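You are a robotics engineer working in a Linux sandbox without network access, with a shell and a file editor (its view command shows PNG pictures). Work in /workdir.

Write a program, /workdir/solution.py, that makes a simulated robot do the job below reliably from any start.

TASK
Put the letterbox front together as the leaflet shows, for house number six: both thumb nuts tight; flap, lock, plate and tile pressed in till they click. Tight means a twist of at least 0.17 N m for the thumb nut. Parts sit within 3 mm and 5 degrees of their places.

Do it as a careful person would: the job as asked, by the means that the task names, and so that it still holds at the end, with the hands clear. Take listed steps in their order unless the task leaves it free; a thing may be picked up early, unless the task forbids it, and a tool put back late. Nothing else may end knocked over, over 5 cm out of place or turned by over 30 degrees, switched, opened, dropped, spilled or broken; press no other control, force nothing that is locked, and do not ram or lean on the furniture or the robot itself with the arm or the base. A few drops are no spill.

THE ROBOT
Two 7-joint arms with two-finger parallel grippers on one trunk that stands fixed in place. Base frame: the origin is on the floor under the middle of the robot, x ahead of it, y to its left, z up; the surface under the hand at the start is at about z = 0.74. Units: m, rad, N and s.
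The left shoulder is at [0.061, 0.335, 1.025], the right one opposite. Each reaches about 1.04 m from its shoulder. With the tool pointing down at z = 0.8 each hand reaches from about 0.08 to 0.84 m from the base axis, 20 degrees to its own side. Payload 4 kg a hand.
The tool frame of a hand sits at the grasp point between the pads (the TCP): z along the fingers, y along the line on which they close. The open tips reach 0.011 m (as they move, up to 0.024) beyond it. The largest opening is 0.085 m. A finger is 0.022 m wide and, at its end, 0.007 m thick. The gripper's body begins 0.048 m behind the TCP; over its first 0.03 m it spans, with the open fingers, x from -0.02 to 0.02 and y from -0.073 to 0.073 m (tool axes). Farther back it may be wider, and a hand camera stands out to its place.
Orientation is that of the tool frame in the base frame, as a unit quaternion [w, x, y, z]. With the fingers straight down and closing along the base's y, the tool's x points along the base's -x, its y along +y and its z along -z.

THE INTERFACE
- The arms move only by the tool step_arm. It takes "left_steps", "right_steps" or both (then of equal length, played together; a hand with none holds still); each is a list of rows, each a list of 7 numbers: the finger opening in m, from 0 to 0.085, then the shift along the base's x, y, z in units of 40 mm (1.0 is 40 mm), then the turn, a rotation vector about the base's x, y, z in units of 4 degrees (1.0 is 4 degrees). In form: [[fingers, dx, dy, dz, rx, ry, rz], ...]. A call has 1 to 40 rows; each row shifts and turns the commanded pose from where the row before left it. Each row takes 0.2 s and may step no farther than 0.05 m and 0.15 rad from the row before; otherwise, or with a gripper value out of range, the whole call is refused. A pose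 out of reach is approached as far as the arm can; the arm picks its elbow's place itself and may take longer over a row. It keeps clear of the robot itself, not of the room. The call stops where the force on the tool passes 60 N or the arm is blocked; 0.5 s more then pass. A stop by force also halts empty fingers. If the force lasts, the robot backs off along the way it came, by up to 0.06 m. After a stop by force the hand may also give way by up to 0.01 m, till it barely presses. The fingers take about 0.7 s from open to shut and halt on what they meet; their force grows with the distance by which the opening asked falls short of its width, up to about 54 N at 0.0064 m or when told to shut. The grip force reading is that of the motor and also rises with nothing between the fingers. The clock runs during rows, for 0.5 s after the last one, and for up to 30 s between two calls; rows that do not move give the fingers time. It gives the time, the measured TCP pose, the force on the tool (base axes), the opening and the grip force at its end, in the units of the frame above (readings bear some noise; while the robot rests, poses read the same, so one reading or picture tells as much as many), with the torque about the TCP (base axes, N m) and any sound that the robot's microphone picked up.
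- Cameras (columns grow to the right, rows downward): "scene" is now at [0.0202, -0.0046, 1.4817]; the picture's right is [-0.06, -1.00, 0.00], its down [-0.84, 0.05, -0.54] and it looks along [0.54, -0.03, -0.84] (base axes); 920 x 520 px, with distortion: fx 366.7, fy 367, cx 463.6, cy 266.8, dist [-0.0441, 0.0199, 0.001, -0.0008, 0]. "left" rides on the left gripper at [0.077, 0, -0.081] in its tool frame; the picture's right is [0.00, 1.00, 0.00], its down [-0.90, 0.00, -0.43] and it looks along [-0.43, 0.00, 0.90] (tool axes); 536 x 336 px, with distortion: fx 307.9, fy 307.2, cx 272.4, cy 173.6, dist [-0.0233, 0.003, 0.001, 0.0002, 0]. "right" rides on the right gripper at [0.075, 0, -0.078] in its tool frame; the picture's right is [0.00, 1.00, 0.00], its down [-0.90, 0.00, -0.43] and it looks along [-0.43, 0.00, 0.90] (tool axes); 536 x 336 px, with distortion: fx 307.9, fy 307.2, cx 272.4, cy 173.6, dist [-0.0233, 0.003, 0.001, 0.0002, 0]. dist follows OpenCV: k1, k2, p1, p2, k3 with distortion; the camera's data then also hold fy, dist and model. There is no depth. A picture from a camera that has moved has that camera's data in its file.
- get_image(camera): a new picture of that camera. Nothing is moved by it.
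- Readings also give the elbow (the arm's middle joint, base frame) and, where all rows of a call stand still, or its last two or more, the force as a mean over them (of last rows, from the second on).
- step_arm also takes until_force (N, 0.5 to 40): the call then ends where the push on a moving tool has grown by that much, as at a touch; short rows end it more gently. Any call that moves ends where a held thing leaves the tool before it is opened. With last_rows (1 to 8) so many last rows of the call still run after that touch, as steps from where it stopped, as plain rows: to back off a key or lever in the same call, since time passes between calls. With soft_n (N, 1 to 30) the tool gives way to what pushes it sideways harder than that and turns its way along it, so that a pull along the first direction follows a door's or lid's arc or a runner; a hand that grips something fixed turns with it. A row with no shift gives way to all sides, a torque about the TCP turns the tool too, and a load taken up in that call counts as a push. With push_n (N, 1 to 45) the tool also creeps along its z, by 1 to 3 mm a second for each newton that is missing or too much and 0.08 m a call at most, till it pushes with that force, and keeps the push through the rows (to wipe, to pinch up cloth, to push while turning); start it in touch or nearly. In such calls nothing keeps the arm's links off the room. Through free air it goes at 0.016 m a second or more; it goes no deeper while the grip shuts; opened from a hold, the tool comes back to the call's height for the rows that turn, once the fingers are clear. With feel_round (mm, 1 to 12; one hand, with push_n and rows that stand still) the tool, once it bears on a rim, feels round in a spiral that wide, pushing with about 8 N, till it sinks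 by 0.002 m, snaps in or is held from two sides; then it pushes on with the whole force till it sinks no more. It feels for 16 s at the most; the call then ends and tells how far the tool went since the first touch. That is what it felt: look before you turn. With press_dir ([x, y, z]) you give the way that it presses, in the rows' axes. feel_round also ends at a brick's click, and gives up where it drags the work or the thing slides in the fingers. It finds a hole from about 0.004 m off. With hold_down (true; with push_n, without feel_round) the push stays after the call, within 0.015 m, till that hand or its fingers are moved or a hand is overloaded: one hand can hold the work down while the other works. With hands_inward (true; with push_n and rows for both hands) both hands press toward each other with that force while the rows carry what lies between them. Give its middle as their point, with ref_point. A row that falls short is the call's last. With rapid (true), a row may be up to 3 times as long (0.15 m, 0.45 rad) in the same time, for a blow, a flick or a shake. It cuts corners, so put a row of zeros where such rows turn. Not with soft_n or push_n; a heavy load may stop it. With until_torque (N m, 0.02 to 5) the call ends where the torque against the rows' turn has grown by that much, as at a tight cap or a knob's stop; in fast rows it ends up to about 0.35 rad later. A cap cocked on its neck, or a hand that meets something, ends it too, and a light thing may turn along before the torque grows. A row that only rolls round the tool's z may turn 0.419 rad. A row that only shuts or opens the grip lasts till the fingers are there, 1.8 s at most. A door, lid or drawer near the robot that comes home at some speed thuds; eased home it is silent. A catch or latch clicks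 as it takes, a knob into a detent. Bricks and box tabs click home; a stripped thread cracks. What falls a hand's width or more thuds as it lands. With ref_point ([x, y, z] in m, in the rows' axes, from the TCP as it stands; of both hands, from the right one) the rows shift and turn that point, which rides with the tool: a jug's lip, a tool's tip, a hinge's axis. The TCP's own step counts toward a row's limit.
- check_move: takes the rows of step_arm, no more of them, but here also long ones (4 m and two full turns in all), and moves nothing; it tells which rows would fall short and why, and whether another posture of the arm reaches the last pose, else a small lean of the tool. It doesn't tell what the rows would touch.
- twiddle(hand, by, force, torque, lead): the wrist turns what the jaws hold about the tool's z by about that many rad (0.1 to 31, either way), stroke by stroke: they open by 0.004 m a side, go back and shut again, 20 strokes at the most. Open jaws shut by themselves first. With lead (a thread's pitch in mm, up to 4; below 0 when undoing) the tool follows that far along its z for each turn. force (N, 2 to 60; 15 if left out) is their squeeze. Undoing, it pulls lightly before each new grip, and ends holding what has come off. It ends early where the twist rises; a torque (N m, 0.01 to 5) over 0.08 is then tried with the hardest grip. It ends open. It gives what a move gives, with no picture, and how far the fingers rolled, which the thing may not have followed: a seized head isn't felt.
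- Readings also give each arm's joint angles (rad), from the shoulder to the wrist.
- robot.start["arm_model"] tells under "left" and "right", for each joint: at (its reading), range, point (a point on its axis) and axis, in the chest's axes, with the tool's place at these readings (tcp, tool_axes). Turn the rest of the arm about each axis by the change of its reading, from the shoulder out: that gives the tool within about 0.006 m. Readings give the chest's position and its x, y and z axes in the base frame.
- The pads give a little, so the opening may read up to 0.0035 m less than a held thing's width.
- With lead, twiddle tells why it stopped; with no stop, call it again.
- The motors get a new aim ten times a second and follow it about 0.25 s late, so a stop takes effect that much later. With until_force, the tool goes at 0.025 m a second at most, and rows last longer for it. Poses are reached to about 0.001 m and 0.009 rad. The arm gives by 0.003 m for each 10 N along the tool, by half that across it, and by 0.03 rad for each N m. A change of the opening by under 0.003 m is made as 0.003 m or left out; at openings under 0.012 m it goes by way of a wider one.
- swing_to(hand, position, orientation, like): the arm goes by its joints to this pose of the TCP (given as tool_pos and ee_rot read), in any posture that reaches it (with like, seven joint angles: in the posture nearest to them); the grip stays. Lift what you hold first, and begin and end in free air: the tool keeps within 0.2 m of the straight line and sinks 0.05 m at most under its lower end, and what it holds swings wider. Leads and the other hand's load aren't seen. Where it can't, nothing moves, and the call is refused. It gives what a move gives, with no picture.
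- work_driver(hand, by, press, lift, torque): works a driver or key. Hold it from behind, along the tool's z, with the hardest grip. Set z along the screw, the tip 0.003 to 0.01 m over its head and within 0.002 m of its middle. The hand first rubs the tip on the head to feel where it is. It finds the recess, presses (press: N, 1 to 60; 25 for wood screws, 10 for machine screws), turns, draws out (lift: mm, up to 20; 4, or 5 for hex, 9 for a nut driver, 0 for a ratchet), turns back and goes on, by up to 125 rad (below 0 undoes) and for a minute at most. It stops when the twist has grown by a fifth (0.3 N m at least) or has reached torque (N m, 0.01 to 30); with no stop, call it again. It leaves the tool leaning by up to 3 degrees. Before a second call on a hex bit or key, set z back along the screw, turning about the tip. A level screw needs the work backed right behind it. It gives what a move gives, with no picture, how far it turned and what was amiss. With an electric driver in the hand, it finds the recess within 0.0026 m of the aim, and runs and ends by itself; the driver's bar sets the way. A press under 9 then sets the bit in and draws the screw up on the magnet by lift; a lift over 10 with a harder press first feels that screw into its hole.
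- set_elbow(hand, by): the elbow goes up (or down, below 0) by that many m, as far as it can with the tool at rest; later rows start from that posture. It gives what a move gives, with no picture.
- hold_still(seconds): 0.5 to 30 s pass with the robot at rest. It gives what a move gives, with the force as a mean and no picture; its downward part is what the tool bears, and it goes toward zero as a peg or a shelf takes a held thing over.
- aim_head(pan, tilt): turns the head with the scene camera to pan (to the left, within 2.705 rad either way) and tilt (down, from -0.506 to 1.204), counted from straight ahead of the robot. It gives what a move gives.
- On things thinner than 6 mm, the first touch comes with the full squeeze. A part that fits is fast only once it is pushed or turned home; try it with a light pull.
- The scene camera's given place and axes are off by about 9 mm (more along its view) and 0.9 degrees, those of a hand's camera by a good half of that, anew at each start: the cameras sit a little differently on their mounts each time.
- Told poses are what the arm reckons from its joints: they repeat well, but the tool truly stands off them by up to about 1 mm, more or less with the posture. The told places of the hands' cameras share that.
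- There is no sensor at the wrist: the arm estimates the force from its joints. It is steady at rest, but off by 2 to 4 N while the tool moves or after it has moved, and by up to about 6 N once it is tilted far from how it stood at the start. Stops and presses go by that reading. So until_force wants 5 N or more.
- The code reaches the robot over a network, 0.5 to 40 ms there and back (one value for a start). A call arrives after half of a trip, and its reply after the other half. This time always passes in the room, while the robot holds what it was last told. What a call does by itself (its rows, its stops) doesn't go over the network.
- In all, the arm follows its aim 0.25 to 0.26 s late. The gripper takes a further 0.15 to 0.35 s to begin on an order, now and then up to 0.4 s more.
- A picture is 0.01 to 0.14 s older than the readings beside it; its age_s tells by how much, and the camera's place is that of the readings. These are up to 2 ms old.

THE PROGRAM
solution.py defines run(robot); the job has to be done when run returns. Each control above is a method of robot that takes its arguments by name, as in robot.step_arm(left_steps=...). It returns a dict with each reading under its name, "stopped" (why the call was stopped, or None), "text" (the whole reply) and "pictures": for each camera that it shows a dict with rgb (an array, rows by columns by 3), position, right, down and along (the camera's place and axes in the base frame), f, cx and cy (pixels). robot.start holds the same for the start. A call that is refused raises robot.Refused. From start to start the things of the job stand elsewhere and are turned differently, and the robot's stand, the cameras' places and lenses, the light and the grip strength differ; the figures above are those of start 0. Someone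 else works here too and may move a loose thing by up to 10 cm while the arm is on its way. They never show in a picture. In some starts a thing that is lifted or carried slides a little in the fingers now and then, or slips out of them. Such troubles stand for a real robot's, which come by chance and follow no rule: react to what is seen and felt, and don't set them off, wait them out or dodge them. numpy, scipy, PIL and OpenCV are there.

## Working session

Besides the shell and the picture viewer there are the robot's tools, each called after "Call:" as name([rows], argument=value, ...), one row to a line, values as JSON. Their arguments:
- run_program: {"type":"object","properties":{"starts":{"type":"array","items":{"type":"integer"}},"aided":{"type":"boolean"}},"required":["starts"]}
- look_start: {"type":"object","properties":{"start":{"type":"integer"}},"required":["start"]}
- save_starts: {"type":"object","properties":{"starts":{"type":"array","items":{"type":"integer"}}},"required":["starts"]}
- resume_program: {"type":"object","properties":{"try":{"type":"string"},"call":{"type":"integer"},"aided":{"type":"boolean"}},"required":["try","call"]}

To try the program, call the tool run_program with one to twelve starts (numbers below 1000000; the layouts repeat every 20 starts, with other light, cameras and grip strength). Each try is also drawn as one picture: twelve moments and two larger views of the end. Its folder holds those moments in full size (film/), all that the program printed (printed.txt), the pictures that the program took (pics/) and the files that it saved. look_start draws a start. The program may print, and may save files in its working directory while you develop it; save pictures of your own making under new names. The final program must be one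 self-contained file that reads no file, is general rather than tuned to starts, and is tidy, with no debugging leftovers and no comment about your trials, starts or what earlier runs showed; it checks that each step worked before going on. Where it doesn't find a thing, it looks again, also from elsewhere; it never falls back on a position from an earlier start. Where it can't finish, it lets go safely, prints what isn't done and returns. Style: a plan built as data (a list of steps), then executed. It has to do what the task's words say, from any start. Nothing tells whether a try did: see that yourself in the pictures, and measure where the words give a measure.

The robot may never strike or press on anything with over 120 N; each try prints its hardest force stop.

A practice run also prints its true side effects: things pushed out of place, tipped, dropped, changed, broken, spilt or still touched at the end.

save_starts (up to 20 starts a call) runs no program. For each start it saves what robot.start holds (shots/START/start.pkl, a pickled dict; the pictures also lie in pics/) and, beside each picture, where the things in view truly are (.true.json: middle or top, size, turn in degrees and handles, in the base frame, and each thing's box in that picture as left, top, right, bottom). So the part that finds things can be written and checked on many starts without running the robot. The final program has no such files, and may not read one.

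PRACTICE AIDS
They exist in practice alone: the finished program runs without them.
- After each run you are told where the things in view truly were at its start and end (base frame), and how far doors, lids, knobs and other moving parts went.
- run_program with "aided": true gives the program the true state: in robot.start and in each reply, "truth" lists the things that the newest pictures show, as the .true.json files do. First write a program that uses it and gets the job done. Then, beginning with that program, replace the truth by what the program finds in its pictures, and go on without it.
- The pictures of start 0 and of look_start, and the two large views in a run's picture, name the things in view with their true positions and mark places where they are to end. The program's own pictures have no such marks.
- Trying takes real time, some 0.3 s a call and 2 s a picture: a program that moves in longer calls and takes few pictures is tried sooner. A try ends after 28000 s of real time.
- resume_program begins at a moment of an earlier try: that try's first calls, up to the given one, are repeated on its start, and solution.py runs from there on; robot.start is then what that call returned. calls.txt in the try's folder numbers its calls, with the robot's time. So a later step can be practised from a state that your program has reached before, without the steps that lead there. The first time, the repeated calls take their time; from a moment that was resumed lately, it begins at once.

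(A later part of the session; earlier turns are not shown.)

Call:
run_program(starts=[42,43,44,45,47,48,49,51,52,53,54,66], aided=true)

```text
start 42: the program ran to its end; ended at 805 s after 316 calls; force stops 0; side effects: none; picture: runs/018_start42/film.png
truly, at the start (base frame, m): letterbox frame middle [0.441, -0.026, 0.757], turned -91.0 degrees; letterbox hatch middle [0.551, 0.27, 0.753], turned -94.0 degrees; face panel middle [0.404, 0.232, 0.756], turned -91.0 degrees; slot flap middle [0.27, -0.03, 0.75], turned -95.0 degrees; thumb nut middle [0.287, -0.189, 0.75], turned 85.0 degrees; thumb nut middle [0.287, -0.303, 0.75], turned -60.0 degrees; lock barrel middle [0.414, -0.239, 0.751], turned -44.0 degrees; mail plate middle [0.606, -0.304, 0.747], turned 25.0 degrees; number tile middle [0.573, -0.207, 0.747], turned -154.0 degrees; panel rest middle [0.404, 0.232, 0.746], turned -91.0 degrees; boxwood sprig middle [0.471, 0.45, 0.815], turned -90.0 degrees; boxwood sprig middle [0.551, 0.45, 0.815], turned -90.0 degrees; letterbox leaflet middle [0.784, 0.032, 0.873], turned -95.0 degrees
truly, at the end (base frame, m): letterbox frame middle [0.441, -0.025, 0.757], turned -91.0 degrees; letterbox hatch middle [0.419, -0.024, 0.779], turned -91.0 degrees; face panel middle [0.408, -0.024, 0.78], turned -91.0 degrees; slot flap middle [0.499, -0.026, 0.777], turned -91.0 degrees; thumb nut middle [0.406, -0.11, 0.794], turned 67.0 degrees; thumb nut middle [0.408, 0.062, 0.794], turned -40.0 degrees; lock barrel middle [0.399, -0.027, 0.781], turned -90.0 degrees; mail plate middle [0.416, 0.017, 0.788], turned -91.0 degrees; number tile middle [0.407, -0.07, 0.788], turned -91.0 degrees; boxwood sprig middle [0.471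, 0.45, 0.815], turned -90.0 degrees; boxwood sprig middle [0.471, 0.53, 0.815], turned -90.0 degrees; pot lid middle [0.345, 0.49, 0.762], turned -90.0 degrees; boxwood sprig middle [0.551, 0.45, 0.815], turned -90.0 degrees; boxwood sprig middle [0.551, 0.53, 0.815], turned -90.0 degrees; brass pot middle [0.345, 0.64, 0.771], turned -90.0 degrees; sprig block middle [0.51, 0.49, 0.76], turned -90.0 degrees

start 43: the program did not end by itself; ended at 66 s after 18 calls; force stops 0; side effects: none; picture: runs/018_start43/film.png
truly, at the start (base frame, m): letterbox frame middle [0.54, 0.029, 0.757], turned 180.0 degrees; letterbox hatch middle [0.577, 0.343, 0.753], turned 62.0 degrees; face panel middle [0.372, 0.244, 0.756], turned -90.0 degrees; slot flap middle [0.344, -0.048, 0.75], turned -83.0 degrees; thumb nut middle [0.434, -0.175, 0.75], turned 110.0 degrees; thumb nut middle [0.457, -0.246, 0.75], turned -56.0 degrees; lock barrel middle [0.601, -0.17, 0.751], turned -160.0 degrees; mail plate middle [0.544, -0.179, 0.747], turned -126.0 degrees; number tile middle [0.339, -0.231, 0.747], turned 102.0 degrees; panel rest middle [0.372, 0.244, 0.746], turned -90.0 degrees; letterbox leaflet middle [0.816, 0.04, 0.873], turned -89.0 degrees
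truly, at the end (base frame, m): letterbox frame middle [0.54, 0.029, 0.757], turned 180.0 degrees; letterbox hatch middle [0.577, 0.343, 0.753], turned 62.0 degrees; face panel middle [0.372, 0.244, 0.756], turned -90.0 degrees; slot flap middle [0.344, -0.048, 0.75], turned -83.0 degrees; thumb nut middle [0.434, -0.175, 0.75], turned 110.0 degrees; thumb nut middle [0.457, -0.246, 0.75], turned -56.0 degrees; lock barrel middle [0.601, -0.17, 0.751], turned -160.0 degrees; mail plate middle [0.544, -0.179, 0.747], turned -126.0 degrees; number tile middle [0.339, -0.231, 0.747], turned 102.0 degrees; letterbox leaflet middle [0.816, 0.04, 0.873], turned -89.0 degrees; panel rest middle [0.372, 0.244, 0.746], turned -90.0 degrees

start 44: the program ran to its end; ended at 486 s after 194 calls; force stops 0; side effects: none; picture: runs/018_start44/film.png
truly, at the start (base frame, m): letterbox frame middle [0.477, 0.067, 0.757], turned -90.0 degrees; letterbox hatch middle [0.671, 0.408, 0.753], turned 14.0 degrees; face panel middle [0.395, 0.349, 0.756], turned -93.0 degrees; slot flap middle [0.326, 0.007, 0.75], turned -89.0 degrees; thumb nut middle [0.408, -0.111, 0.75], turned -101.0 degrees; thumb nut middle [0.536, -0.165, 0.75], turned -6.0 degrees; lock barrel middle [0.359, -0.242, 0.751], turned -135.0 degrees; mail plate middle [0.635, -0.026, 0.747], turned -147.0 degrees; number tile middle [0.538, -0.103, 0.747], turned -15.0 degrees; panel rest middle [0.395, 0.349, 0.746], turned -93.0 degrees; boxwood sprig middle [0.521, 0.55, 0.815], turned -90.0 degrees; boxwood sprig middle [0.601, 0.55, 0.815], turned -90.0 degrees; letterbox leaflet middle [0.814, 0.096, 0.873], turned -93.0 degrees; boxwood sprig middle [0.521, 0.63, 0.815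], turned -90.0 degrees; sprig block middle [0.56, 0.59, 0.76], turned -90.0 degrees; boxwood sprig middle [0.601, 0.63, 0.815], turned -90.0 degrees
truly, at the end (base frame, m): letterbox frame middle [0.474, 0.069, 0.757], turned -90.0 degrees; letterbox hatch middle [0.452, 0.068, 0.779], turned -90.0 degrees; face panel middle [0.44, 0.068, 0.78], turned -90.0 degrees; slot flap middle [0.532, 0.068, 0.777], turned -90.0 degrees; thumb nut middle [0.408, -0.111, 0.75], turned -101.0 degrees; thumb nut middle [0.545, 0.489, 0.753], turned 65.0 degrees; lock barrel middle [0.359, -0.242, 0.751], turned -135.0 degrees; mail plate middle [0.635, -0.026, 0.747], turned -147.0 degrees; number tile middle [0.538, -0.103, 0.747], turned -15.0 degrees; boxwood sprig middle [0.521, 0.55, 0.815], turned -90.0 degrees; pot lid middle [0.395, 0.59, 0.762], turned -90.0 degrees; boxwood sprig middle [0.521, 0.63, 0.815], turned -90.0 degrees; panel rest middle [0.395, 0.349, 0.746], turned -93.0 degrees; boxwood sprig middle [0.601, 0.55, 0.815], turned -90.0 degrees; boxwood sprig middle [0.601, 0.63, 0.815], turned -90.0 degrees; brass pot middle [0.395, 0.74, 0.771], turned -90.0 degrees
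[137] FAILED left nut the left nut did not get tight
[156] FAILED left nut the left nut did not get tight
[173] FAILED left nut the left nut did not get tight
[192] FAILED left nut the left nut did not get tight
Not done: left nut, right nut, lock, plate, tile (the left nut did not get tight).

start 45: the program ran to its end; ended at 780 s after 279 calls; force stops 1, the hardest at 60 N; side effects: none; picture: runs/018_start45/film.png
truly, at the start (base frame, m): letterbox frame middle [0.442, 0.085, 0.757], turned -89.0 degrees; letterbox hatch middle [0.505, 0.366, 0.753], turned -93.0 degrees; face panel middle [0.336, 0.366, 0.756], turned -70.0 degrees; slot flap middle [0.27, 0.061, 0.75], turned -93.0 degrees; thumb nut middle [0.455, -0.103, 0.75], turned -31.0 degrees; thumb nut middle [0.416, -0.203, 0.75], turned -102.0 degrees; lock barrel middle [0.503, -0.163, 0.751], turned 20.0 degrees; mail plate middle [0.552, -0.153, 0.747], turned 73.0 degrees; number tile middle [0.615, -0.183, 0.747], turned -168.0 degrees; letterbox leaflet middle [0.699, 0.151, 0.873], turned -95.0 degrees; panel rest middle [0.336, 0.366, 0.746], turned -70.0 degrees; boxwood sprig middle [0.472, 0.549, 0.815], turned -90.0 degrees; boxwood sprig middle [0.552, 0.55, 0.815], turned -90.0 degrees
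truly, at the end (base frame, m): letterbox frame middle [0.434, 0.088, 0.757], turned -90.0 degrees; letterbox hatch middle [0.412, 0.088, 0.779], turned -89.0 degrees; face panel middle [0.4, 0.087, 0.78], turned -89.0 degrees; slot flap middle [0.492, 0.089, 0.777], turned -89.0 degrees; thumb nut middle [0.401, 0.002, 0.794], turned -21.0 degrees; thumb nut middle [0.4, 0.174, 0.794], turned -90.0 degrees; lock barrel middle [0.393, 0.084, 0.782], turned -86.0 degrees; mail plate middle [0.408, 0.128, 0.788], turned -89.0 degrees; number tile middle [0.401, 0.041, 0.788], turned -89.0 degrees; boxwood sprig middle [0.472, 0.549, 0.815], turned -90.0 degrees; boxwood sprig middle [0.472, 0.629, 0.815], turned -90.0 degrees; pot lid middle [0.345, 0.59, 0.762], turned -90.0 degrees; boxwood sprig middle [0.552, 0.55, 0.815], turned -90.0 degrees; panel rest middle [0.337, 0.366, 0.746], turned -70.0 degrees; boxwood sprig middle [0.552, 0.629, 0.815], turned -90.0 degrees; sprig block middle [0.51, 0.59, 0.76], turned -90.0 degrees

start 47: the program ran to its end; ended at 860 s after 321 calls; force stops 0; side effects: none; picture: runs/018_start47/film.png
truly, at the start (base frame, m): letterbox frame middle [0.408, -0.046, 0.757], turned -91.0 degrees; letterbox hatch middle [0.525, 0.207, 0.753], turned 87.0 degrees; face panel middle [0.307, 0.212, 0.756], turned -103.0 degrees; slot flap middle [0.275, -0.065, 0.75], turned 94.0 degrees; thumb nut middle [0.218, -0.147, 0.75], turned -85.0 degrees; thumb nut middle [0.235, -0.22, 0.75], turned -81.0 degrees; lock barrel middle [0.465, -0.33, 0.751], turned 130.0 degrees; mail plate middle [0.601, -0.256, 0.747], turned 161.0 degrees; number tile middle [0.427, -0.262, 0.747], turned 5.0 degrees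; letterbox leaflet middle [0.727, 0.06, 0.873], turned -92.0 degrees; panel rest middle [0.307, 0.212, 0.746], turned -103.0 degrees; boxwood sprig middle [0.421, 0.45, 0.815], turned -90.0 degrees; boxwood sprig middle [0.501, 0.45, 0.815], turned -90.0 degrees
truly, at the end (base frame, m): letterbox frame middle [0.408, -0.046, 0.757], turned -91.0 degrees; letterbox hatch middle [0.386, -0.047, 0.779], turned -91.0 degrees; face panel middle [0.374, -0.046, 0.78], turned -90.0 degrees; slot flap middle [0.466, -0.047, 0.777], turned 89.0 degrees; thumb nut middle [0.375, 0.04, 0.794], turned -72.0 degrees; thumb nut middle [0.373, -0.132, 0.794], turned -60.0 degrees; lock barrel middle [0.366, -0.049, 0.782], turned 89.0 degrees; mail plate middle [0.382, -0.005, 0.788], turned -90.0 degrees; number tile middle [0.374, -0.092, 0.788], turned -90.0 degrees; boxwood sprig middle [0.421, 0.45, 0.815], turned -90.0 degrees; boxwood sprig middle [0.421, 0.53, 0.815], turned -90.0 degrees; boxwood sprig middle [0.501, 0.45, 0.815], turned -90.0 degrees; boxwood sprig middle [0.501, 0.53, 0.815], turned -90.0 degrees; pot lid middle [0.295, 0.49, 0.762], turned -90.0 degrees; brass pot middle [0.295, 0.64, 0.771], turned -90.0 degrees; sprig block middle [0.46, 0.49, 0.76], turned -90.0 degrees
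[38] FAILED flap the left hand did not get there: stopped in row 3 (left hand): the held thing left the tool; the commanded pose is now the measured one

start 48: the program ran to its end; ended at 824 s after 327 calls; force stops 0; side effects: none; picture: runs/018_start48/film.png
truly, at the start (base frame, m): letterbox frame middle [0.493, -0.052, 0.757], turned -179.0 degrees; letterbox hatch middle [0.539, 0.249, 0.753], turned -91.0 degrees; face panel middle [0.341, 0.166, 0.756], turned -67.0 degrees; slot flap middle [0.285, -0.146, 0.75], turned -81.0 degrees; thumb nut middle [0.471, -0.338, 0.75], turned 4.0 degrees; thumb nut middle [0.262, -0.293, 0.75], turned -89.0 degrees; lock barrel middle [0.552, -0.245, 0.751], turned -159.0 degrees; mail plate middle [0.494, -0.228, 0.747], turned 88.0 degrees; number tile middle [0.372, -0.251, 0.747], turned -64.0 degrees; panel rest middle [0.341, 0.166, 0.746], turned -67.0 degrees; boxwood sprig middle [0.471, 0.4, 0.815], turned -90.0 degrees
truly, at the end (base frame, m): letterbox frame middle [0.491, -0.052, 0.757], turned -179.0 degrees; letterbox hatch middle [0.491, -0.03, 0.779], turned -179.0 degrees; face panel middle [0.49, -0.017, 0.78], turned -179.0 degrees; slot flap middle [0.492, -0.11, 0.777], turned 1.0 degrees; thumb nut middle [0.404, -0.019, 0.794], turned 19.0 degrees; thumb nut middle [0.576, -0.017, 0.794], turned -71.0 degrees; lock barrel middle [0.487, -0.01, 0.782], turned 150.0 degrees; mail plate middle [0.531, -0.025, 0.788], turned -179.0 degrees; number tile middle [0.444, -0.018, 0.788], turned -179.0 degrees; boxwood sprig middle [0.471, 0.48, 0.815], turned -90.0 degrees; boxwood sprig middle [0.471, 0.4, 0.815], turned -90.0 degrees; pot lid middle [0.345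, 0.44, 0.762], turned -90.0 degrees; brass pot middle [0.345, 0.59, 0.771], turned -90.0 degrees; boxwood sprig middle [0.551, 0.48, 0.815], turned -90.0 degrees; boxwood sprig middle [0.551, 0.4, 0.815], turned -90.0 degrees; round planter middle [0.505, 0.59, 0.789], turned -90.0 degrees

start 49: the program ran to its end; ended at 252 s after 125 calls; force stops 0; side effects: none; picture: runs/018_start49/film.png
truly, at the start (base frame, m): letterbox frame middle [0.407, 0.086, 0.757], turned 91.0 degrees; letterbox hatch middle [0.523, 0.396, 0.753], turned -88.0 degrees; face panel middle [0.405, 0.34, 0.756], turned -94.0 degrees; slot flap middle [0.236, -0.081, 0.75], turned -87.0 degrees; thumb nut middle [0.365, -0.083, 0.75], turned -72.0 degrees; thumb nut middle [0.308, -0.158, 0.75], turned -85.0 degrees; lock barrel middle [0.339, -0.248, 0.751], turned 56.0 degrees; mail plate middle [0.394, -0.153, 0.747], turned 102.0 degrees; number tile middle [0.521, -0.178, 0.747], turned 67.0 degrees; panel rest middle [0.405, 0.34, 0.746], turned -94.0 degrees; letterbox leaflet middle [0.732, -0.011, 0.873], turned -93.0 degrees; boxwood sprig middle [0.501, 0.55, 0.815], turned -90.0 degrees; boxwood sprig middle [0.421, 0.55, 0.815], turned -90.0 degrees
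truly, at the end (base frame, m): letterbox frame middle [0.405, 0.087, 0.757], turned 91.0 degrees; letterbox hatch middle [0.426, 0.087, 0.779], turned 91.0 degrees; face panel middle [0.418, 0.241, 0.744], turned -179.0 degrees; slot flap middle [0.347, 0.086, 0.777], turned -89.0 degrees; thumb nut middle [0.365, -0.083, 0.75], turned -72.0 degrees; thumb nut middle [0.308, -0.158, 0.75], turned -85.0 degrees; lock barrel middle [0.339, -0.248, 0.751], turned 56.0 degrees; mail plate middle [0.394, -0.153, 0.747], turned 102.0 degrees; number tile middle [0.521, -0.178, 0.747], turned 67.0 degrees; boxwood sprig middle [0.421, 0.55, 0.815], turned -90.0 degrees; boxwood sprig middle [0.421, 0.63, 0.815], turned -90.0 degrees; boxwood sprig middle [0.501, 0.55, 0.815], turned -90.0 degrees; pot lid middle [0.295, 0.59, 0.762], turned -90.0 degrees; boxwood sprig middle [0.501, 0.63, 0.815], turned -90.0 degrees; panel rest middle [0.402, 0.351, 0.746], turned -91.0 degrees; sprig block middle [0.46, 0.59, 0.76], turned -90.0 degrees
[99] FAILED panel the left hand did not get there: stopped in row 16 (left hand): the held thing left the tool; the commanded pose is now the measured one
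[109] FAILED panel no panel is to be seen
[116] FAILED panel no panel is to be seen
[123] FAILED panel no panel is to be seen
Not done: panel, left nut, right nut, lock, plate, tile (no panel is to be seen).

start 51: the program ran to its end; ended at 803 s after 287 calls; force stops 0; side effects: none; picture: runs/018_start51/film.png
truly, at the start (base frame, m): letterbox frame middle [0.417, 0.102, 0.757], turned -1.0 degrees; letterbox hatch middle [0.485, 0.365, 0.753], turned 78.0 degrees; face panel middle [0.327, 0.359, 0.756], turned -80.0 degrees; slot flap middle [0.236, 0.132, 0.75], turned -86.0 degrees; thumb nut middle [0.35, -0.106, 0.75], turned 70.0 degrees; thumb nut middle [0.363, -0.182, 0.75], turned -77.0 degrees; lock barrel middle [0.252, -0.185, 0.751], turned -46.0 degrees; mail plate middle [0.423, -0.055, 0.747], turned 26.0 degrees; number tile middle [0.532, -0.159, 0.747], turned -169.0 degrees; letterbox leaflet middle [0.73, -0.004, 0.873], turned -86.0 degrees; boxwood sprig middle [0.502, 0.55, 0.815], turned -90.0 degrees; boxwood sprig middle [0.422, 0.549, 0.815], turned -90.0 degrees; panel rest middle [0.327, 0.359, 0.746], turned -80.0 degrees; boxwood sprig middle [0.502, 0.629, 0.815], turned -90.0 degrees; boxwood sprig middle [0.422, 0.629, 0.815], turned -90.0 degrees; sprig block middle [0.46, 0.59, 0.76], turned -90.0 degrees
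truly, at the end (base frame, m): letterbox frame middle [0.417, 0.107, 0.757], turned -2.0 degrees; letterbox hatch middle [0.416, 0.085, 0.779], turned -2.0 degrees; face panel middle [0.416, 0.072, 0.78], turned -2.0 degrees; slot flap middle [0.419, 0.165, 0.777], turned -2.0 degrees; thumb nut middle [0.502, 0.07, 0.794], turned 88.0 degrees; thumb nut middle [0.33, 0.075, 0.794], turned -93.0 degrees; lock barrel middle [0.418, 0.065, 0.781], turned -2.0 degrees; mail plate middle [0.375, 0.082, 0.788], turned -2.0 degrees; number tile middle [0.461, 0.071, 0.788], turned -2.0 degrees; boxwood sprig middle [0.422, 0.549, 0.815], turned -90.0 degrees; boxwood sprig middle [0.422, 0.629, 0.815], turned -90.0 degrees; boxwood sprig middle [0.502, 0.55, 0.815], turned -90.0 degrees; pot lid middle [0.295, 0.59, 0.762], turned -90.0 degrees; boxwood sprig middle [0.502, 0.629, 0.815], turned -90.0 degrees; panel rest middle [0.327, 0.359, 0.746], turned -79.0 degrees; sprig block middle [0.46, 0.59, 0.76], turned -90.0 degrees
[118] FAILED left nut the nut is not where it was

start 52: the program ran to its end; ended at 795 s after 310 calls; force stops 0; side effects: none; picture: runs/018_start52/film.png
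truly, at the start (base frame, m): letterbox frame middle [0.534, 0.043, 0.757], turned -174.0 degrees; letterbox hatch middle [0.593, 0.334, 0.753], turned -93.0 degrees; face panel middle [0.412, 0.352, 0.756], turned -123.0 degrees; slot flap middle [0.333, 0.098, 0.75], turned 80.0 degrees; thumb nut middle [0.456, -0.133, 0.75], turned -63.0 degrees; thumb nut middle [0.454, -0.213, 0.75], turned -100.0 degrees; lock barrel middle [0.647, -0.125, 0.751], turned 180.0 degrees; mail plate middle [0.568, -0.098, 0.747], turned -175.0 degrees; number tile middle [0.605, -0.212, 0.747], turned -131.0 degrees; panel rest middle [0.412, 0.352, 0.746], turned -123.0 degrees; boxwood sprig middle [0.521, 0.55, 0.815], turned -90.0 degrees; boxwood sprig middle [0.601, 0.55, 0.815], turned -90.0 degrees; letterbox leaflet middle [0.832, 0.033, 0.873], turned -89.0 degrees
truly, at the end (base frame, m): letterbox frame middle [0.53, 0.044, 0.757], turned -174.0 degrees; letterbox hatch middle [0.527, 0.066, 0.779], turned -174.0 degrees; face panel middle [0.525, 0.078, 0.78], turned -174.0 degrees; slot flap middle [0.536, -0.014, 0.777], turned -174.0 degrees; thumb nut middle [0.611, 0.087, 0.794], turned -52.0 degrees; thumb nut middle [0.44, 0.068, 0.794], turned -83.0 degrees; lock barrel middle [0.522, 0.085, 0.782], turned -173.0 degrees; mail plate middle [0.567, 0.074, 0.788], turned -174.0 degrees; number tile middle [0.479, 0.073, 0.788], turned -174.0 degrees; boxwood sprig middle [0.521, 0.55, 0.815], turned -90.0 degrees; boxwood sprig middle [0.521, 0.63, 0.815], turned -90.0 degrees; pot lid middle [0.395, 0.59, 0.762], turned -90.0 degrees; panel rest middle [0.412, 0.352, 0.746], turned -123.0 degrees; boxwood sprig middle [0.601, 0.55, 0.815], turned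 -90.0 degrees; boxwood sprig middle [0.601, 0.63, 0.815], turned -90.0 degrees; brass pot middle [0.395, 0.74, 0.771], turned -90.0 degrees

start 53: the program ran to its end; ended at 872 s after 345 calls; force stops 0; side effects: none; picture: runs/018_start53/film.png
truly, at the start (base frame, m): letterbox frame middle [0.45, 0.042, 0.757], turned -91.0 degrees; letterbox hatch middle [0.489, 0.309, 0.753], turned -99.0 degrees; face panel middle [0.282, 0.335, 0.756], turned -84.0 degrees; slot flap middle [0.289, 0.094, 0.75], turned -106.0 degrees; thumb nut middle [0.287, -0.085, 0.75], turned 94.0 degrees; thumb nut middle [0.291, -0.18, 0.75], turned -50.0 degrees; lock barrel middle [0.461, -0.152, 0.751], turned 73.0 degrees; mail plate middle [0.357, -0.209, 0.747], turned 6.0 degrees; number tile middle [0.474, -0.209, 0.747], turned -106.0 degrees; letterbox leaflet middle [0.689, 0.162, 0.873], turned -87.0 degrees; panel rest middle [0.282, 0.335, 0.746], turned -84.0 degrees; boxwood sprig middle [0.501, 0.55, 0.815], turned -90.0 degrees; boxwood sprig middle [0.421, 0.55, 0.815], turned -90.0 degrees
truly, at the end (base frame, m): letterbox frame middle [0.452, 0.047, 0.757], turned -93.0 degrees; letterbox hatch middle [0.43, 0.048, 0.779], turned -93.0 degrees; face panel middle [0.418, 0.049, 0.78], turned -94.0 degrees; slot flap middle [0.51, 0.044, 0.777], turned -93.0 degrees; thumb nut middle [0.423, 0.135, 0.794], turned 79.0 degrees; thumb nut middle [0.413, -0.037, 0.794], turned -35.0 degrees; lock barrel middle [0.41, 0.046, 0.782], turned 82.0 degrees; mail plate middle [0.429, 0.09, 0.788], turned -94.0 degrees; number tile middle [0.415, 0.004, 0.788], turned -94.0 degrees; boxwood sprig middle [0.421, 0.55, 0.815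], turned -90.0 degrees; boxwood sprig middle [0.421, 0.63, 0.815], turned -90.0 degrees; boxwood sprig middle [0.501, 0.55, 0.815], turned -90.0 degrees; pot lid middle [0.295, 0.59, 0.762], turned -90.0 degrees; boxwood sprig middle [0.501, 0.63, 0.815], turned -90.0 degrees; panel rest middle [0.283, 0.335, 0.746], turned -84.0 degrees; sprig block middle [0.46, 0.59, 0.76], turned -90.0 degrees

start 54: the program ran to its end; ended at 771 s after 307 calls; force stops 0; side effects: none; picture: runs/018_start54/film.png
truly, at the start (base frame, m): letterbox frame middle [0.517, -0.041, 0.757], turned -88.0 degrees; letterbox hatch middle [0.576, 0.281, 0.753], turned -109.0 degrees; face panel middle [0.426, 0.252, 0.756], turned -87.0 degrees; slot flap middle [0.373, -0.071, 0.75], turned -82.0 degrees; thumb nut middle [0.344, -0.254, 0.75], turned -85.0 degrees; thumb nut middle [0.414, -0.286, 0.75], turned -82.0 degrees; lock barrel middle [0.463, -0.262, 0.751], turned -57.0 degrees; mail plate middle [0.646, -0.075, 0.747], turned 87.0 degrees; number tile middle [0.722, -0.301, 0.747], turned -103.0 degrees; panel rest middle [0.426, 0.252, 0.746], turned -87.0 degrees; boxwood sprig middle [0.521, 0.45, 0.815], turned -90.0 degrees; letterbox leaflet middle [0.789, -0.023, 0.873], turned -90.0 degrees; boxwood sprig middle [0.601, 0.45, 0.815], turned -90.0 degrees
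truly, at the end (base frame, m): letterbox frame middle [0.515, -0.041, 0.757], turned -88.0 degrees; letterbox hatch middle [0.493, -0.041, 0.779], turned -88.0 degrees; face panel middle [0.481, -0.041, 0.78], turned -88.0 degrees; slot flap middle [0.573, -0.038, 0.777], turned -88.0 degrees; thumb nut middle [0.478, 0.044, 0.794], turned -61.0 degrees; thumb nut middle [0.484, -0.128, 0.794], turned -100.0 degrees; lock barrel middle [0.473, -0.045, 0.781], turned -88.0 degrees; mail plate middle [0.488, 0.0, 0.788], turned -88.0 degrees; number tile middle [0.483, -0.087, 0.788], turned -88.0 degrees; boxwood sprig middle [0.521, 0.45, 0.815], turned -90.0 degrees; boxwood sprig middle [0.521, 0.53, 0.815], turned -90.0 degrees; pot lid middle [0.395, 0.49, 0.762], turned -90.0 degrees; brass pot middle [0.395, 0.64, 0.771], turned -90.0 degrees; boxwood sprig middle [0.601, 0.45, 0.815], turned -90.0 degrees; boxwood sprig middle [0.601, 0.53, 0.815], turned -90.0 degrees; sprig block middle [0.56, 0.49, 0.76], turned -90.0 degrees

start 66: the program ran to its end; ended at 939 s after 344 calls; force stops 0; side effects: none; picture: runs/018_start66/film.png
truly, at the start (base frame, m): letterbox frame middle [0.661, -0.03, 0.757], turned 145.0 degrees; letterbox hatch middle [0.905, 0.142, 0.753], turned -118.0 degrees; face panel middle [0.741, 0.263, 0.756], turned -122.0 degrees; slot flap middle [0.501, 0.092, 0.75], turned 41.0 degrees; thumb nut middle [0.435, -0.044, 0.75], turned -165.0 degrees; thumb nut middle [0.382, -0.129, 0.75], turned -154.0 degrees; lock barrel middle [0.52, -0.131, 0.751], turned -134.0 degrees; mail plate middle [0.54, -0.257, 0.747], turned -32.0 degrees; number tile middle [0.657, -0.297, 0.747], turned 37.0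 degrees; panel rest middle [0.741, 0.263, 0.746], turned -122.0 degrees
truly, at the end (base frame, m): letterbox frame middle [0.629, -0.049, 0.757], turned 146.0 degrees; letterbox hatch middle [0.641, -0.031, 0.779], turned 146.0 degrees; face panel middle [0.648, -0.021, 0.78], turned 146.0 degrees; slot flap middle [0.596, -0.097, 0.777], turned -34.0 degrees; thumb nut middle [0.576, 0.028, 0.794], turned 172.0 degrees; thumb nut middle [0.719, -0.069, 0.794], turned -174.0 degrees; lock barrel middle [0.65, -0.012, 0.781], turned 144.0 degrees; mail plate middle [0.677, -0.051, 0.788], turned 146.0 degrees; number tile middle [0.657, -0.297, 0.747], turned 37.0 degrees
[84] FAILED hatch the hatch is not where it was
[112] FAILED hatch the hatch is not where it was
[339] FAILED tile the right hand did not get there: out of reach
[341] FAILED tile the right hand did not get there: out of reach
[342] FAILED tile the right hand did not get there: out of reach
[343] FAILED tile the right hand did not get there: out of reach
Not done: tile (the right hand did not get there: out of reach).
The hands are not parked (the right hand did not get there: out of reach).
```

```bash
cd /workdir; ls; ls src work; wc -l src/*.py; ls runs | tail -20
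```

```text
__pycache__
pics
runs
shots
solution.py
src
start0
work
src:
a_geom.py
b_shapes.py
c_vision.py
d_finder.py
e_arm.py
f_parts.py
g_bench.py
h_job.py

work:
a.png
b.png
base.py
c.png
cal_frame.npy
cal_r.npy
cal_rframe.npy
d.png
data.py
dbg.py
dev.py
dims.py
ed.py
fix0_left.npy
fix0_right.npy
m0.png
m1.png
m2.png
m3.png
m4.png
meas.py
meas2.py
meas3.py
meas4.py
mk.sh
pv.py
t1.py
t10.py
t11.py
t12.py
t13.py
t14.py
t15.py
t16.py
t17.py
t2.py
t3.py
t4.py
t5.py
t6.py
t7.py
t8.py
t9.py
v0.py
x1.py
x2.py
x3.py
x_common.py
   67 src/a_geom.py
   94 src/b_shapes.py
  238 src/c_vision.py
  123 src/d_finder.py
  178 src/e_arm.py
  132 src/f_parts.py
  186 src/g_bench.py
  374 src/h_job.py
 1392 total
015_start27
015_start28
015_start29
016_start20
017_start30
017_start31
017_start41
017_start46
018_start42
018_start43
018_start44
018_start45
018_start47
018_start48
018_start49
018_start51
018_start52
018_start53
018_start54
018_start66
```

```bash
cd /workdir; cat src/a_geom.py src/b_shapes.py src/c_vision.py
```

```text
import copy
import itertools
from dataclasses import dataclass, field

import cv2
import numpy as np
from numpy.linalg import inv, norm
from scipy.spatial import cKDTree
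from scipy.spatial.transform import Rotation

TABLE = 740.0
HANDS = ("left", "right")


# ---------------------------------------------------------------- poses

def pose(shift=(0, 0, 0), turn=(0, 0, 0)):
    """A 4 x 4 pose from a shift and a rotation vector."""
    out = np.eye(4)
    out[:3, :3] = cv2.Rodrigues(np.radians(np.asarray(turn, float)))[0]
    out[:3, 3] = shift
    return out


def flat(x=0.0, y=0.0, z=0.0, yaw=0.0):
    return pose((x, y, z), (0, 0, yaw))


def raised(at, height):
    return flat(z=height) @ at


def apply(at, points):
    return np.asarray(points, float) @ at[:3, :3].T + at[:3, 3]


def turn_of(at):
    return np.degrees(Rotation.from_matrix(at[:3, :3]).as_rotvec())


def yaw_of(at):
    """The heading of a pose, read from its y axis so that a lean about y leaves it alone."""
    return np.degrees(np.arctan2(-at[0, 1], at[1, 1]))


def tilt_of(at):
    return np.degrees(np.arccos(np.clip(at[2, 2], -1, 1)))


def apart(one, two):
    """The distance and the angle between two poses."""
    return norm(one[:3, 3] - two[:3, 3]), norm(turn_of(one @ inv(two)))


def wrap(angle, period=360.0):
    return (angle + period / 2) % period - period / 2


def unit(vectors):
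    return vectors / np.maximum(norm(vectors, axis=-1, keepdims=True), 1e-9)


def span(half, step):
    return np.arange(-int(half / step), int(half / step) + 1) * float(step)


DOWN = pose(turn=(0, 180, 0))


# ---------------------------------------------------------------- the shapes of the parts

def line(start, end, step=4.0):
    """Points along an edge, each with the edge's direction."""
    start, end = np.array(start, float), np.array(end, float)
    length = norm(end - start)
    along = np.linspace(1.5, length - 1.5, max(2, int(length / step)))
    way = (end - start) / length
    return np.hstack([start + along[:, None] * way, np.tile(way, (len(along), 1))])


def rect(x, y, length, width, z, step=4.0):
    corners = [(x + i * length / 2, y + j * width / 2, z) for i, j in ((-1, -1), (1, -1), (1, 1), (-1, 1))]
    return [line(corners[i - 1], corners[i], step) for i in range(4)]


def ring(x, y, across, z, count=24):
    angle = np.arange(count) * 2 * np.pi / count
    cos, sin, nil = np.cos(angle), np.sin(angle), np.zeros(count)
    return [np.c_[x + across / 2 * cos, y + across / 2 * sin, z + nil, -sin, cos, nil]]


def box(x, y, length, width, low, high):
    return [(x - length / 2, y - width / 2, low), (x + length / 2, y + width / 2, high)]


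def turned(*profile):
    """Points all over a convex body that is round about z; `profile` lists diameters with their heights."""
    return np.vstack([ring(0, 0, across, z, 48)[0][:, :3] for across, z in profile])


def block_edges(length, width, height, step):
    uprights = [line((i * length / 2, j * width / 2, 0), (i * length / 2, j * width / 2, height), step)
                for i in (-1, 1) for j in (-1, 1)]
    return rect(0, 0, length, width, height, step) + rect(0, 0, length, width, 0, step) + uprights


@dataclass
class Shape:
    """A thing in its own frame: x along it, y up the leaflet's picture, z = 0 at its underside."""
    edges: list = field(default_factory=list)
    bodies: list = field(default_factory=list)  # convex bodies that show only their outline
    boxes: list = field(default_factory=list)
    posts: list = field(default_factory=list)   # upright cylinders: x, y, diameter, low, high
    faint: list = field(default_factory=list)   # edges that only disturb their neighbours


STUDS = [(-86, -12, 5, 8, 26), (86, -12, 5, 8, 26)]
LOCK = [turned((22.5, 16.5), (22.5, 27.3), (21.5, 28.5), (19, 29)), turned((11, 0), (14.5, 0.8), (16, 2.5), (16, 16.5))]
LOCK_LIES = pose((0, 0, 10.6), (0, -77, 0)) @ flat(z=-14.5)
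SHAPES = {
    "frame": Shape(
        edges=rect(0, 0, 250, 182, 34) + rect(0, -22, 215.6, 103.6, 34) + rect(0, 58, 215.6, 31.6, 34),
        faint=rect(0, 0, 250, 182, 0) + rect(0, -22, 215.6, 103.6, 26) + rect(0, 58, 215.6, 31.6, 26)
        + rect(0, -22, 200, 88, 26) + rect(0, 58, 200, 16, 26),
        boxes=[box(0, -82.4, 250, 17.2, 0, 34), box(0, 36, 250, 12.4, 0, 34), box(0, 82.4, 250, 17.2, 0, 34),
               box(-116.4, 0, 17.2, 182, 0, 34), box(116.4, 0, 17.2, 182, 0, 34)]),
    "flap": Shape(
        edges=rect(0, 0, 214, 30, 7, 3) + rect(0, 0, 68.5, 12, 21, 2),
        faint=rect(0, 0, 214, 30, 0) + rect(0, 0, 70, 12, 7),
        boxes=[box(0, 0, 214, 30, 0, 7), box(0, 0, 68.5, 12, 7, 21)]),
    "hatch": Shape(
        edges=rect(0, 0, 214.6, 102.4, 8.7, 3) + ring(3, -20, 17, 8.7),
        faint=rect(0, 0, 214, 102, 0) + rect(0, 42, 208, 12, 23),
        boxes=[box(0, 0, 214, 102, 0, 8.7), box(0, 42, 208, 12, 8, 23)],
        posts=STUDS),
    "panel": Shape(
        edges=rect(0, 0, 201.4, 55.4, 8) + ring(3, -8, 18.7, 8) + ring(-86, 0, 7.2, 8, 12) + ring(86, 0, 7.2, 8, 12)
        + rect(-41, 8, 50.8, 24.8, 8, 3) + rect(46, 0, 34.8, 44.8, 8, 3),
        faint=rect(0, 0, 202, 56, 0),
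        boxes=[box(0, 0, 201.4, 55.4, 0, 8)]),
    "nut": Shape(bodies=[turned((24.3, 17.5), (21, 18.7), (12, 20))], posts=[(0, 0, 24, 0, 17)]),
    "lock": Shape(bodies=LOCK),
    "lying lock": Shape(bodies=[apply(LOCK_LIES, body) for body in LOCK]),
    "plate": Shape(edges=block_edges(50, 24, 15, 2), boxes=[box(0, 0, 50, 24, 0, 15)]),
    "tile": Shape(edges=block_edges(34, 44, 15, 2), boxes=[box(0, 0, 34, 44, 0, 15)]),
}


def tip_reach(width):
    """How far the finger tips stand beyond the TCP at an opening."""
    return np.sqrt(57.15 ** 2 - (width / 2 - 4.9) ** 2) - 32.9


def finger_shape(width):
    tip, inner = tip_reach(width), width / 2
    boxes = []
    for side in (-1, 1):
        boxes += [box(0, side * (inner + 3.7), 24, 9, tip - 40, tip + 1),
                  box(0, side * (inner + 9), 20, 16, tip - 45, tip - 5),
                  box(0, side * (inner + 18), 40, 44, -70, tip - 34)]
    return Shape(edges=[], boxes=boxes)


# ---------------------------------------------------------------- pictures and fitting shapes to them

class View:
    """A picture with its camera. `fix` takes the camera's told pose to its true one."""

    def __init__(self, picture, fix=np.eye(4)):
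        self.rgb = np.asarray(picture["rgb"], np.float32)
        self.tone = cv2.GaussianBlur(self.rgb * (110 / self.rgb.mean()), (0, 0), 0.6)
        self.told = np.eye(4)
        axes = np.array([picture["right"], picture["down"], picture["along"]]).T
        self.told[:3, :3] = Rotation.from_matrix(axes).as_matrix()
        self.told[:3, 3] = np.array(picture["position"]) * 1000
        self.camera = self.told @ fix
        self.focus = np.array([picture["f"], picture.get("fy", picture["f"])])
        self.middle = np.array([picture["cx"], picture["cy"]])
        self.lens = np.array(picture.get("dist", np.zeros(5)), float)
        self.tool = None
        self.fingers = []

    def by_hue(self):
        """This view without light and shade, in which shiny things show their outline."""
        out = copy.copy(self)
        logs = np.log(cv2.GaussianBlur(self.rgb / self.rgb.mean((0, 1)), (0, 0), 0.7) + 0.1)
        out.tone = (200 * (logs - logs.mean(2, keepdims=True))).astype(np.float32)
        return out

    def pixels(self, local):
        """Where points, given in the camera's frame, show."""
        k1, k2, p1, p2, k3 = self.lens
        depth = np.maximum(local[..., 2], 1.0)
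        x, y = np.clip(local[..., 0] / depth, -2, 2), np.clip(local[..., 1] / depth, -2, 2)
        square = x * x + y * y
        gain = 1 + square * (k1 + square * (k2 + square * k3))
        return np.stack([x * gain + 2 * p1 * x * y + p2 * (square + 2 * x * x),
                         y * gain + 2 * p2 * x * y + p1 * (square + 2 * y * y)], -1) * self.focus + self.middle

    def project(self, points):
        return self.pixels(apply(inv(self.camera), points))

    def inside(self, pixels, margin=4):
        rows, columns = self.rgb.shape[:2]
        return ((pixels >= margin) & (pixels < np.array([columns, rows]) - margin)).all(-1)

    def plane(self, image, at, half_x, half_y, step):
        """`image` as it lies in the x-y plane of a pose; rows run along y."""
        x, y = np.meshgrid(span(half_x, step), span(half_y, step))
        return sample(image, self.project(apply(at, np.stack([x, y, 0 * x], -1))))


def sample(image, pixels, mode=cv2.INTER_LINEAR):
    pixels = pixels.astype(np.float32)
    return cv2.remap(image, pixels[..., 0], pixels[..., 1], mode)


def hidden(eye, points, shape, shrink):
    """Which points a shape hides from an eye, all in the shape's frame."""
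    way = points - eye
    way = np.where(np.abs(way) < 1e-9, 1e-9, way)
    out = np.zeros(len(points), bool)
    for low, high in shape.boxes:
        one, two = (np.array(low) + shrink - eye) / way, (np.array(high) - shrink - eye) / way
        out |= np.maximum(np.minimum(one, two).max(1), 0) < np.minimum(np.maximum(one, two).min(1), 1)
    for x, y, across, low, high in shape.posts:
        one, two = (low + shrink - eye[2]) / way[:, 2], (high - shrink - eye[2]) / way[:, 2]
        first, last = np.maximum(np.minimum(one, two), 0), np.minimum(np.maximum(one, two), 1)
        to_axis = np.array([x, y]) - eye[:2]
        nearest = np.clip(way[:, :2] @ to_axis / (way[:, :2] ** 2).sum(1), first, last)
        out |= (first < last) & (norm(way[:, :2] * nearest[:, None] - to_axis, axis=1) < across / 2 - shrink)
    return out


def in_picture(view, local, points):
    """The pixels of edge points and the edges' directions there; `local` is the shape's pose in the camera."""
    pixels = view.pixels(apply(local, points[:, :3]))
    return pixels, unit(view.pixels(apply(local, points[:, :3] + 0.2 * points[:, 3:])) - pixels)


def silhouette(view, local, bodies):
    """Edge points round the joint outline of convex bodies."""
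    clouds = [view.pixels(apply(local, body)).astype(np.float32) for body in bodies]
    orders = [cv2.convexHull(cloud, returnPoints=False)[:, 0] for cloud in clouds]
    out = []
    for body, cloud, order in zip(bodies, clouds, orders):
        loop = np.r_[order, order[0]]
        length = np.r_[0, np.cumsum(norm(np.diff(cloud[loop], axis=0), axis=1))]
        before, here, after = (
            np.stack([np.interp(np.linspace(0, length[-1], 48, endpoint=False) + offset, length[:-1], axis,
                                period=max(length[-1], 1e-6)) for axis in body[order].T], 1) for offset in (-1, 0, 1))
        rest = [other[hull] for other, hull in zip(clouds, orders) if other is not cloud]
        free = [all(cv2.pointPolygonTest(hull, tuple(pixel), True) < -1.5 for hull in rest)
                for pixel in view.pixels(apply(local, here))]
        out.append(np.hstack([here, unit(after - before)])[free])
    return np.vstack(out)


def outline(view, shape, at, others=()):
    """The edge points of a shape that a view shows clearly: not hidden, and not close beside another edge."""
    eye = apply(inv(at), view.camera[:3, 3])
    edges = list(shape.edges)
    if shape.bodies:
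        edges.append(silhouette(view, inv(view.camera) @ at, shape.bodies))
    label = np.concatenate([np.full(len(edge), i) for i, edge in enumerate(edges + shape.faint)])
    points = np.vstack(edges + shape.faint)
    pixels, way = in_picture(view, inv(view.camera) @ at, points)
    seen = view.inside(pixels) & ~hidden(eye, points[:, :3], shape, 0.15)
    for other, other_at in list(others) + view.fingers:
        into = inv(other_at) @ at
        seen &= ~hidden(apply(into, eye), apply(into, points[:, :3]), other, -1.0 if other.edges else 0.0)
    points, pixels, way, label = points[seen], pixels[seen], way[seen], label[seen]
    gap = pixels[None] - pixels[:, None]
    across = np.abs(gap[..., 0] * way[:, None, 1] - gap[..., 1] * way[:, None, 0])
    beside = ((across > 0.6) & (across < 3.0) & (norm(gap, axis=2) < 7) & (np.abs(way @ way.T) > 0.97)
              & (label[None] != label[:, None]))
    return points[(label < len(edges)) & ~beside.any(1)]


def find_edges(view, local, points, reach):
    """For each edge point the picture's edge within `reach` pixels: its place, its normal, whether there is one."""
    pixels, way = in_picture(view, local, points)
    normal = np.c_[-way[:, 1], way[:, 0]]
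    steps = span(reach + 1.5, 0.5)
    across = pixels[:, None] + steps[None, :, None] * normal[:, None]
    profile = sum(sample(view.tone, across + k * way[:, None], cv2.INTER_CUBIC) for k in (-2, -1, 0, 1, 2)) / 5
    slope = norm(profile[:, 2:] - profile[:, :-2], axis=2)
    before, here, after = slope[:, :-2], slope[:, 1:-1], slope[:, 2:]
    merit = here * ((here > before) & (here >= after)) * np.exp(-0.5 * (steps[2:-2] / reach) ** 2)
    best = np.arange(len(points)), merit.argmax(1)
    bend = np.minimum(before[best] - 2 * here[best] + after[best], -1e-6)
    offset = steps[2:-2][best[1]] + np.clip(0.25 * (before[best] - after[best]) / bend, -0.5, 0.5)
    return pixels + offset[:, None] * normal, normal, merit[best] > 4


def adjust(sights, poses, spread, reaches, start=None):
    """Fits unknowns, each 0 +- its spread, so that edge points fall on the pictures' edges.

    `sights` lists (view, points); `poses(unknowns)` gives each sight's pose in its camera.
    Returns the unknowns and, for each sight, the share of its points that fit.
    """
    spread = np.asarray(spread, float)
    values = np.zeros(len(spread)) if start is None else np.array(start, float)

    def misses(trial):
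        return np.concatenate([((view.pixels(apply(local, points[:, :3])) - place) * normal).sum(1)
                               for (view, points), local, (place, normal, _) in zip(sights, poses(trial), found)])

    for reach in reaches:
        found = [find_edges(view, local, points, reach) for (view, points), local in zip(sights, poses(values))]
        usable = np.concatenate([edge[2] for edge in found])
        miss = misses(values)
        slopes = np.stack([(misses(values + 0.01 * axis) - miss) / 0.01 for axis in np.eye(len(spread))], 1)
        step = np.zeros(len(spread))
        for _ in range(5):
            weight = usable / (1 + ((miss + slopes @ step) / (reach / 4)) ** 2) ** 2
            step = -np.linalg.solve(slopes.T * weight @ slopes + np.diag(spread ** -2.0),
                                    slopes.T @ (weight * miss) + values / spread ** 2)
        values = values + step
    fits = usable & (np.abs(misses(values)) < 0.9)
    return values, [share.mean() for share in np.split(fits, np.cumsum([len(p) for _, p in sights])[:-1])]


def search(view, points, at, grid, count):
    """The `count` likeliest, well separated poses among `at` shifted by grid[:3] and turned by grid[3]."""
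    slope_x, slope_y = (cv2.Sobel(cv2.GaussianBlur(view.tone, (0, 0), 0.8), cv2.CV_32F, *order) / 8
                        for order in ((1, 0), (0, 1)))
    tensor = np.dstack([(slope_x ** 2).sum(2), 2 * (slope_x * slope_y).sum(2), (slope_y ** 2).sum(2)])
    points = points[::max(1, len(points) // 150)]
    shifts = np.array(list(itertools.product(*grid[:3])), float)
    to_camera = inv(view.camera)
    trials, merits = [], []
    for yaw in grid[3]:
        turned = at.copy()
        turned[:3, :3] = flat(yaw=yaw)[:3, :3] @ at[:3, :3]
        way = in_picture(view, to_camera @ turned, points)[1]
        pixels = view.pixels(apply(to_camera @ turned, points[:, :3]) + (shifts @ to_camera[:3, :3].T)[:, None])
        weights = np.c_[way[:, 1] ** 2, -way[:, 0] * way[:, 1], way[:, 0] ** 2]
        strength = np.sqrt(np.maximum((sample(tensor, pixels) * weights).sum(2), 0))
        merits.append((strength / (strength + 6)).mean(1))
        trials += [(shift, turned) for shift in shifts]
    best = []
    for index in np.argsort(-np.concatenate(merits))[:400]:
        trial = pose(trials[index][0]) @ trials[index][1]
        if all(norm(apply(trial, points[:, :3]) - apply(other, points[:, :3]), axis=1).mean() > 3 for other in best):
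            best.append(trial)
            if len(best) == count:
                break
    return best


def refine(view, shape, at, spread, others=(), reaches=(4, 3, 2, 2)):
    """A shape's pose near `at` and the share of its edges that fit; `spread` is per shift and turn, in its own axes."""
    points = outline(view, shape, at, others)
    if len(points) < 10:
        return at, 0.0
    local = inv(view.camera) @ at
    values, (share,) = adjust([(view, points)], lambda v: [local @ pose(v[:3], v[3:])], spread, reaches)
    return at @ pose(values[:3], values[3:]), share


def locate(view, shape, at, spread, radius, turn=0.0, heights=(0,), others=()):
    """As refine, but for a shape that may lie `radius` and `turn` away from `at`."""
    points = outline(view, shape, at, others)
    if len(points) < 10:
        return at, 0.0
    step = max(1.0, 2.2 * norm(at[:3, 3] - view.camera[:3, 3]) / view.focus[0])
    lever = norm(points[:, :2], axis=1).mean()
    grid = [span(radius, step), span(radius, step), heights, span(turn, min(5.0, np.degrees(1.5 * step / lever)))]
    return max((refine(view, shape, trial, spread, others) for trial in [at] + search(view, points, at, grid, 4)),
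               key=lambda result: result[1] - 0.03 * apart(result[0], at)[0] / radius)


FREE = (4, 4, 4, 1, 1, 2)
LYING = (3, 3, 0.3, 0.05, 0.05, 3)


def calibrate(views, shape, seen_at):
    """The mounting error of a hand camera, from views of one shape that lies on the table."""
    sights = [(view, outline(view, shape, at)) for view, at in zip(views, seen_at)]
    locals_ = [inv(view.camera) @ at for view, at in zip(views, seen_at)]
    rough = flat(*np.mean([at[:2, 3] for at in seen_at], 0), TABLE, yaw_of(seen_at[0]))
    spread = np.array([5, 5, 12, 0.7, 0.7, 0.7, 20, 20, 0.3, 5])

    def poses(values):
        return [inv(view.told @ pose(values[:3], values[3:6])) @ rough @ flat(*values[6:]) for view in views]

    def misses(values):
        return np.concatenate([(apply(one, points[::8, :3]) - apply(two, points[::8, :3])).ravel()
                               for one, two, (_, points) in zip(poses(values), locals_, sights)])

    values = np.zeros(10)
    for _ in range(3):
        miss = misses(values)
        slopes = np.stack([(misses(values + 0.01 * axis) - miss) / 0.01 for axis in np.eye(10)], 1)
        values -= np.linalg.solve(slopes.T @ slopes / 25 + np.diag(spread ** -2.0),
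                                  slopes.T @ miss / 25 + values / spread ** 2)
    error = np.sqrt(3 * np.mean(misses(values) ** 2))
    return pose(values[:3], values[3:6]), rough @ flat(*values[6:]), error
```

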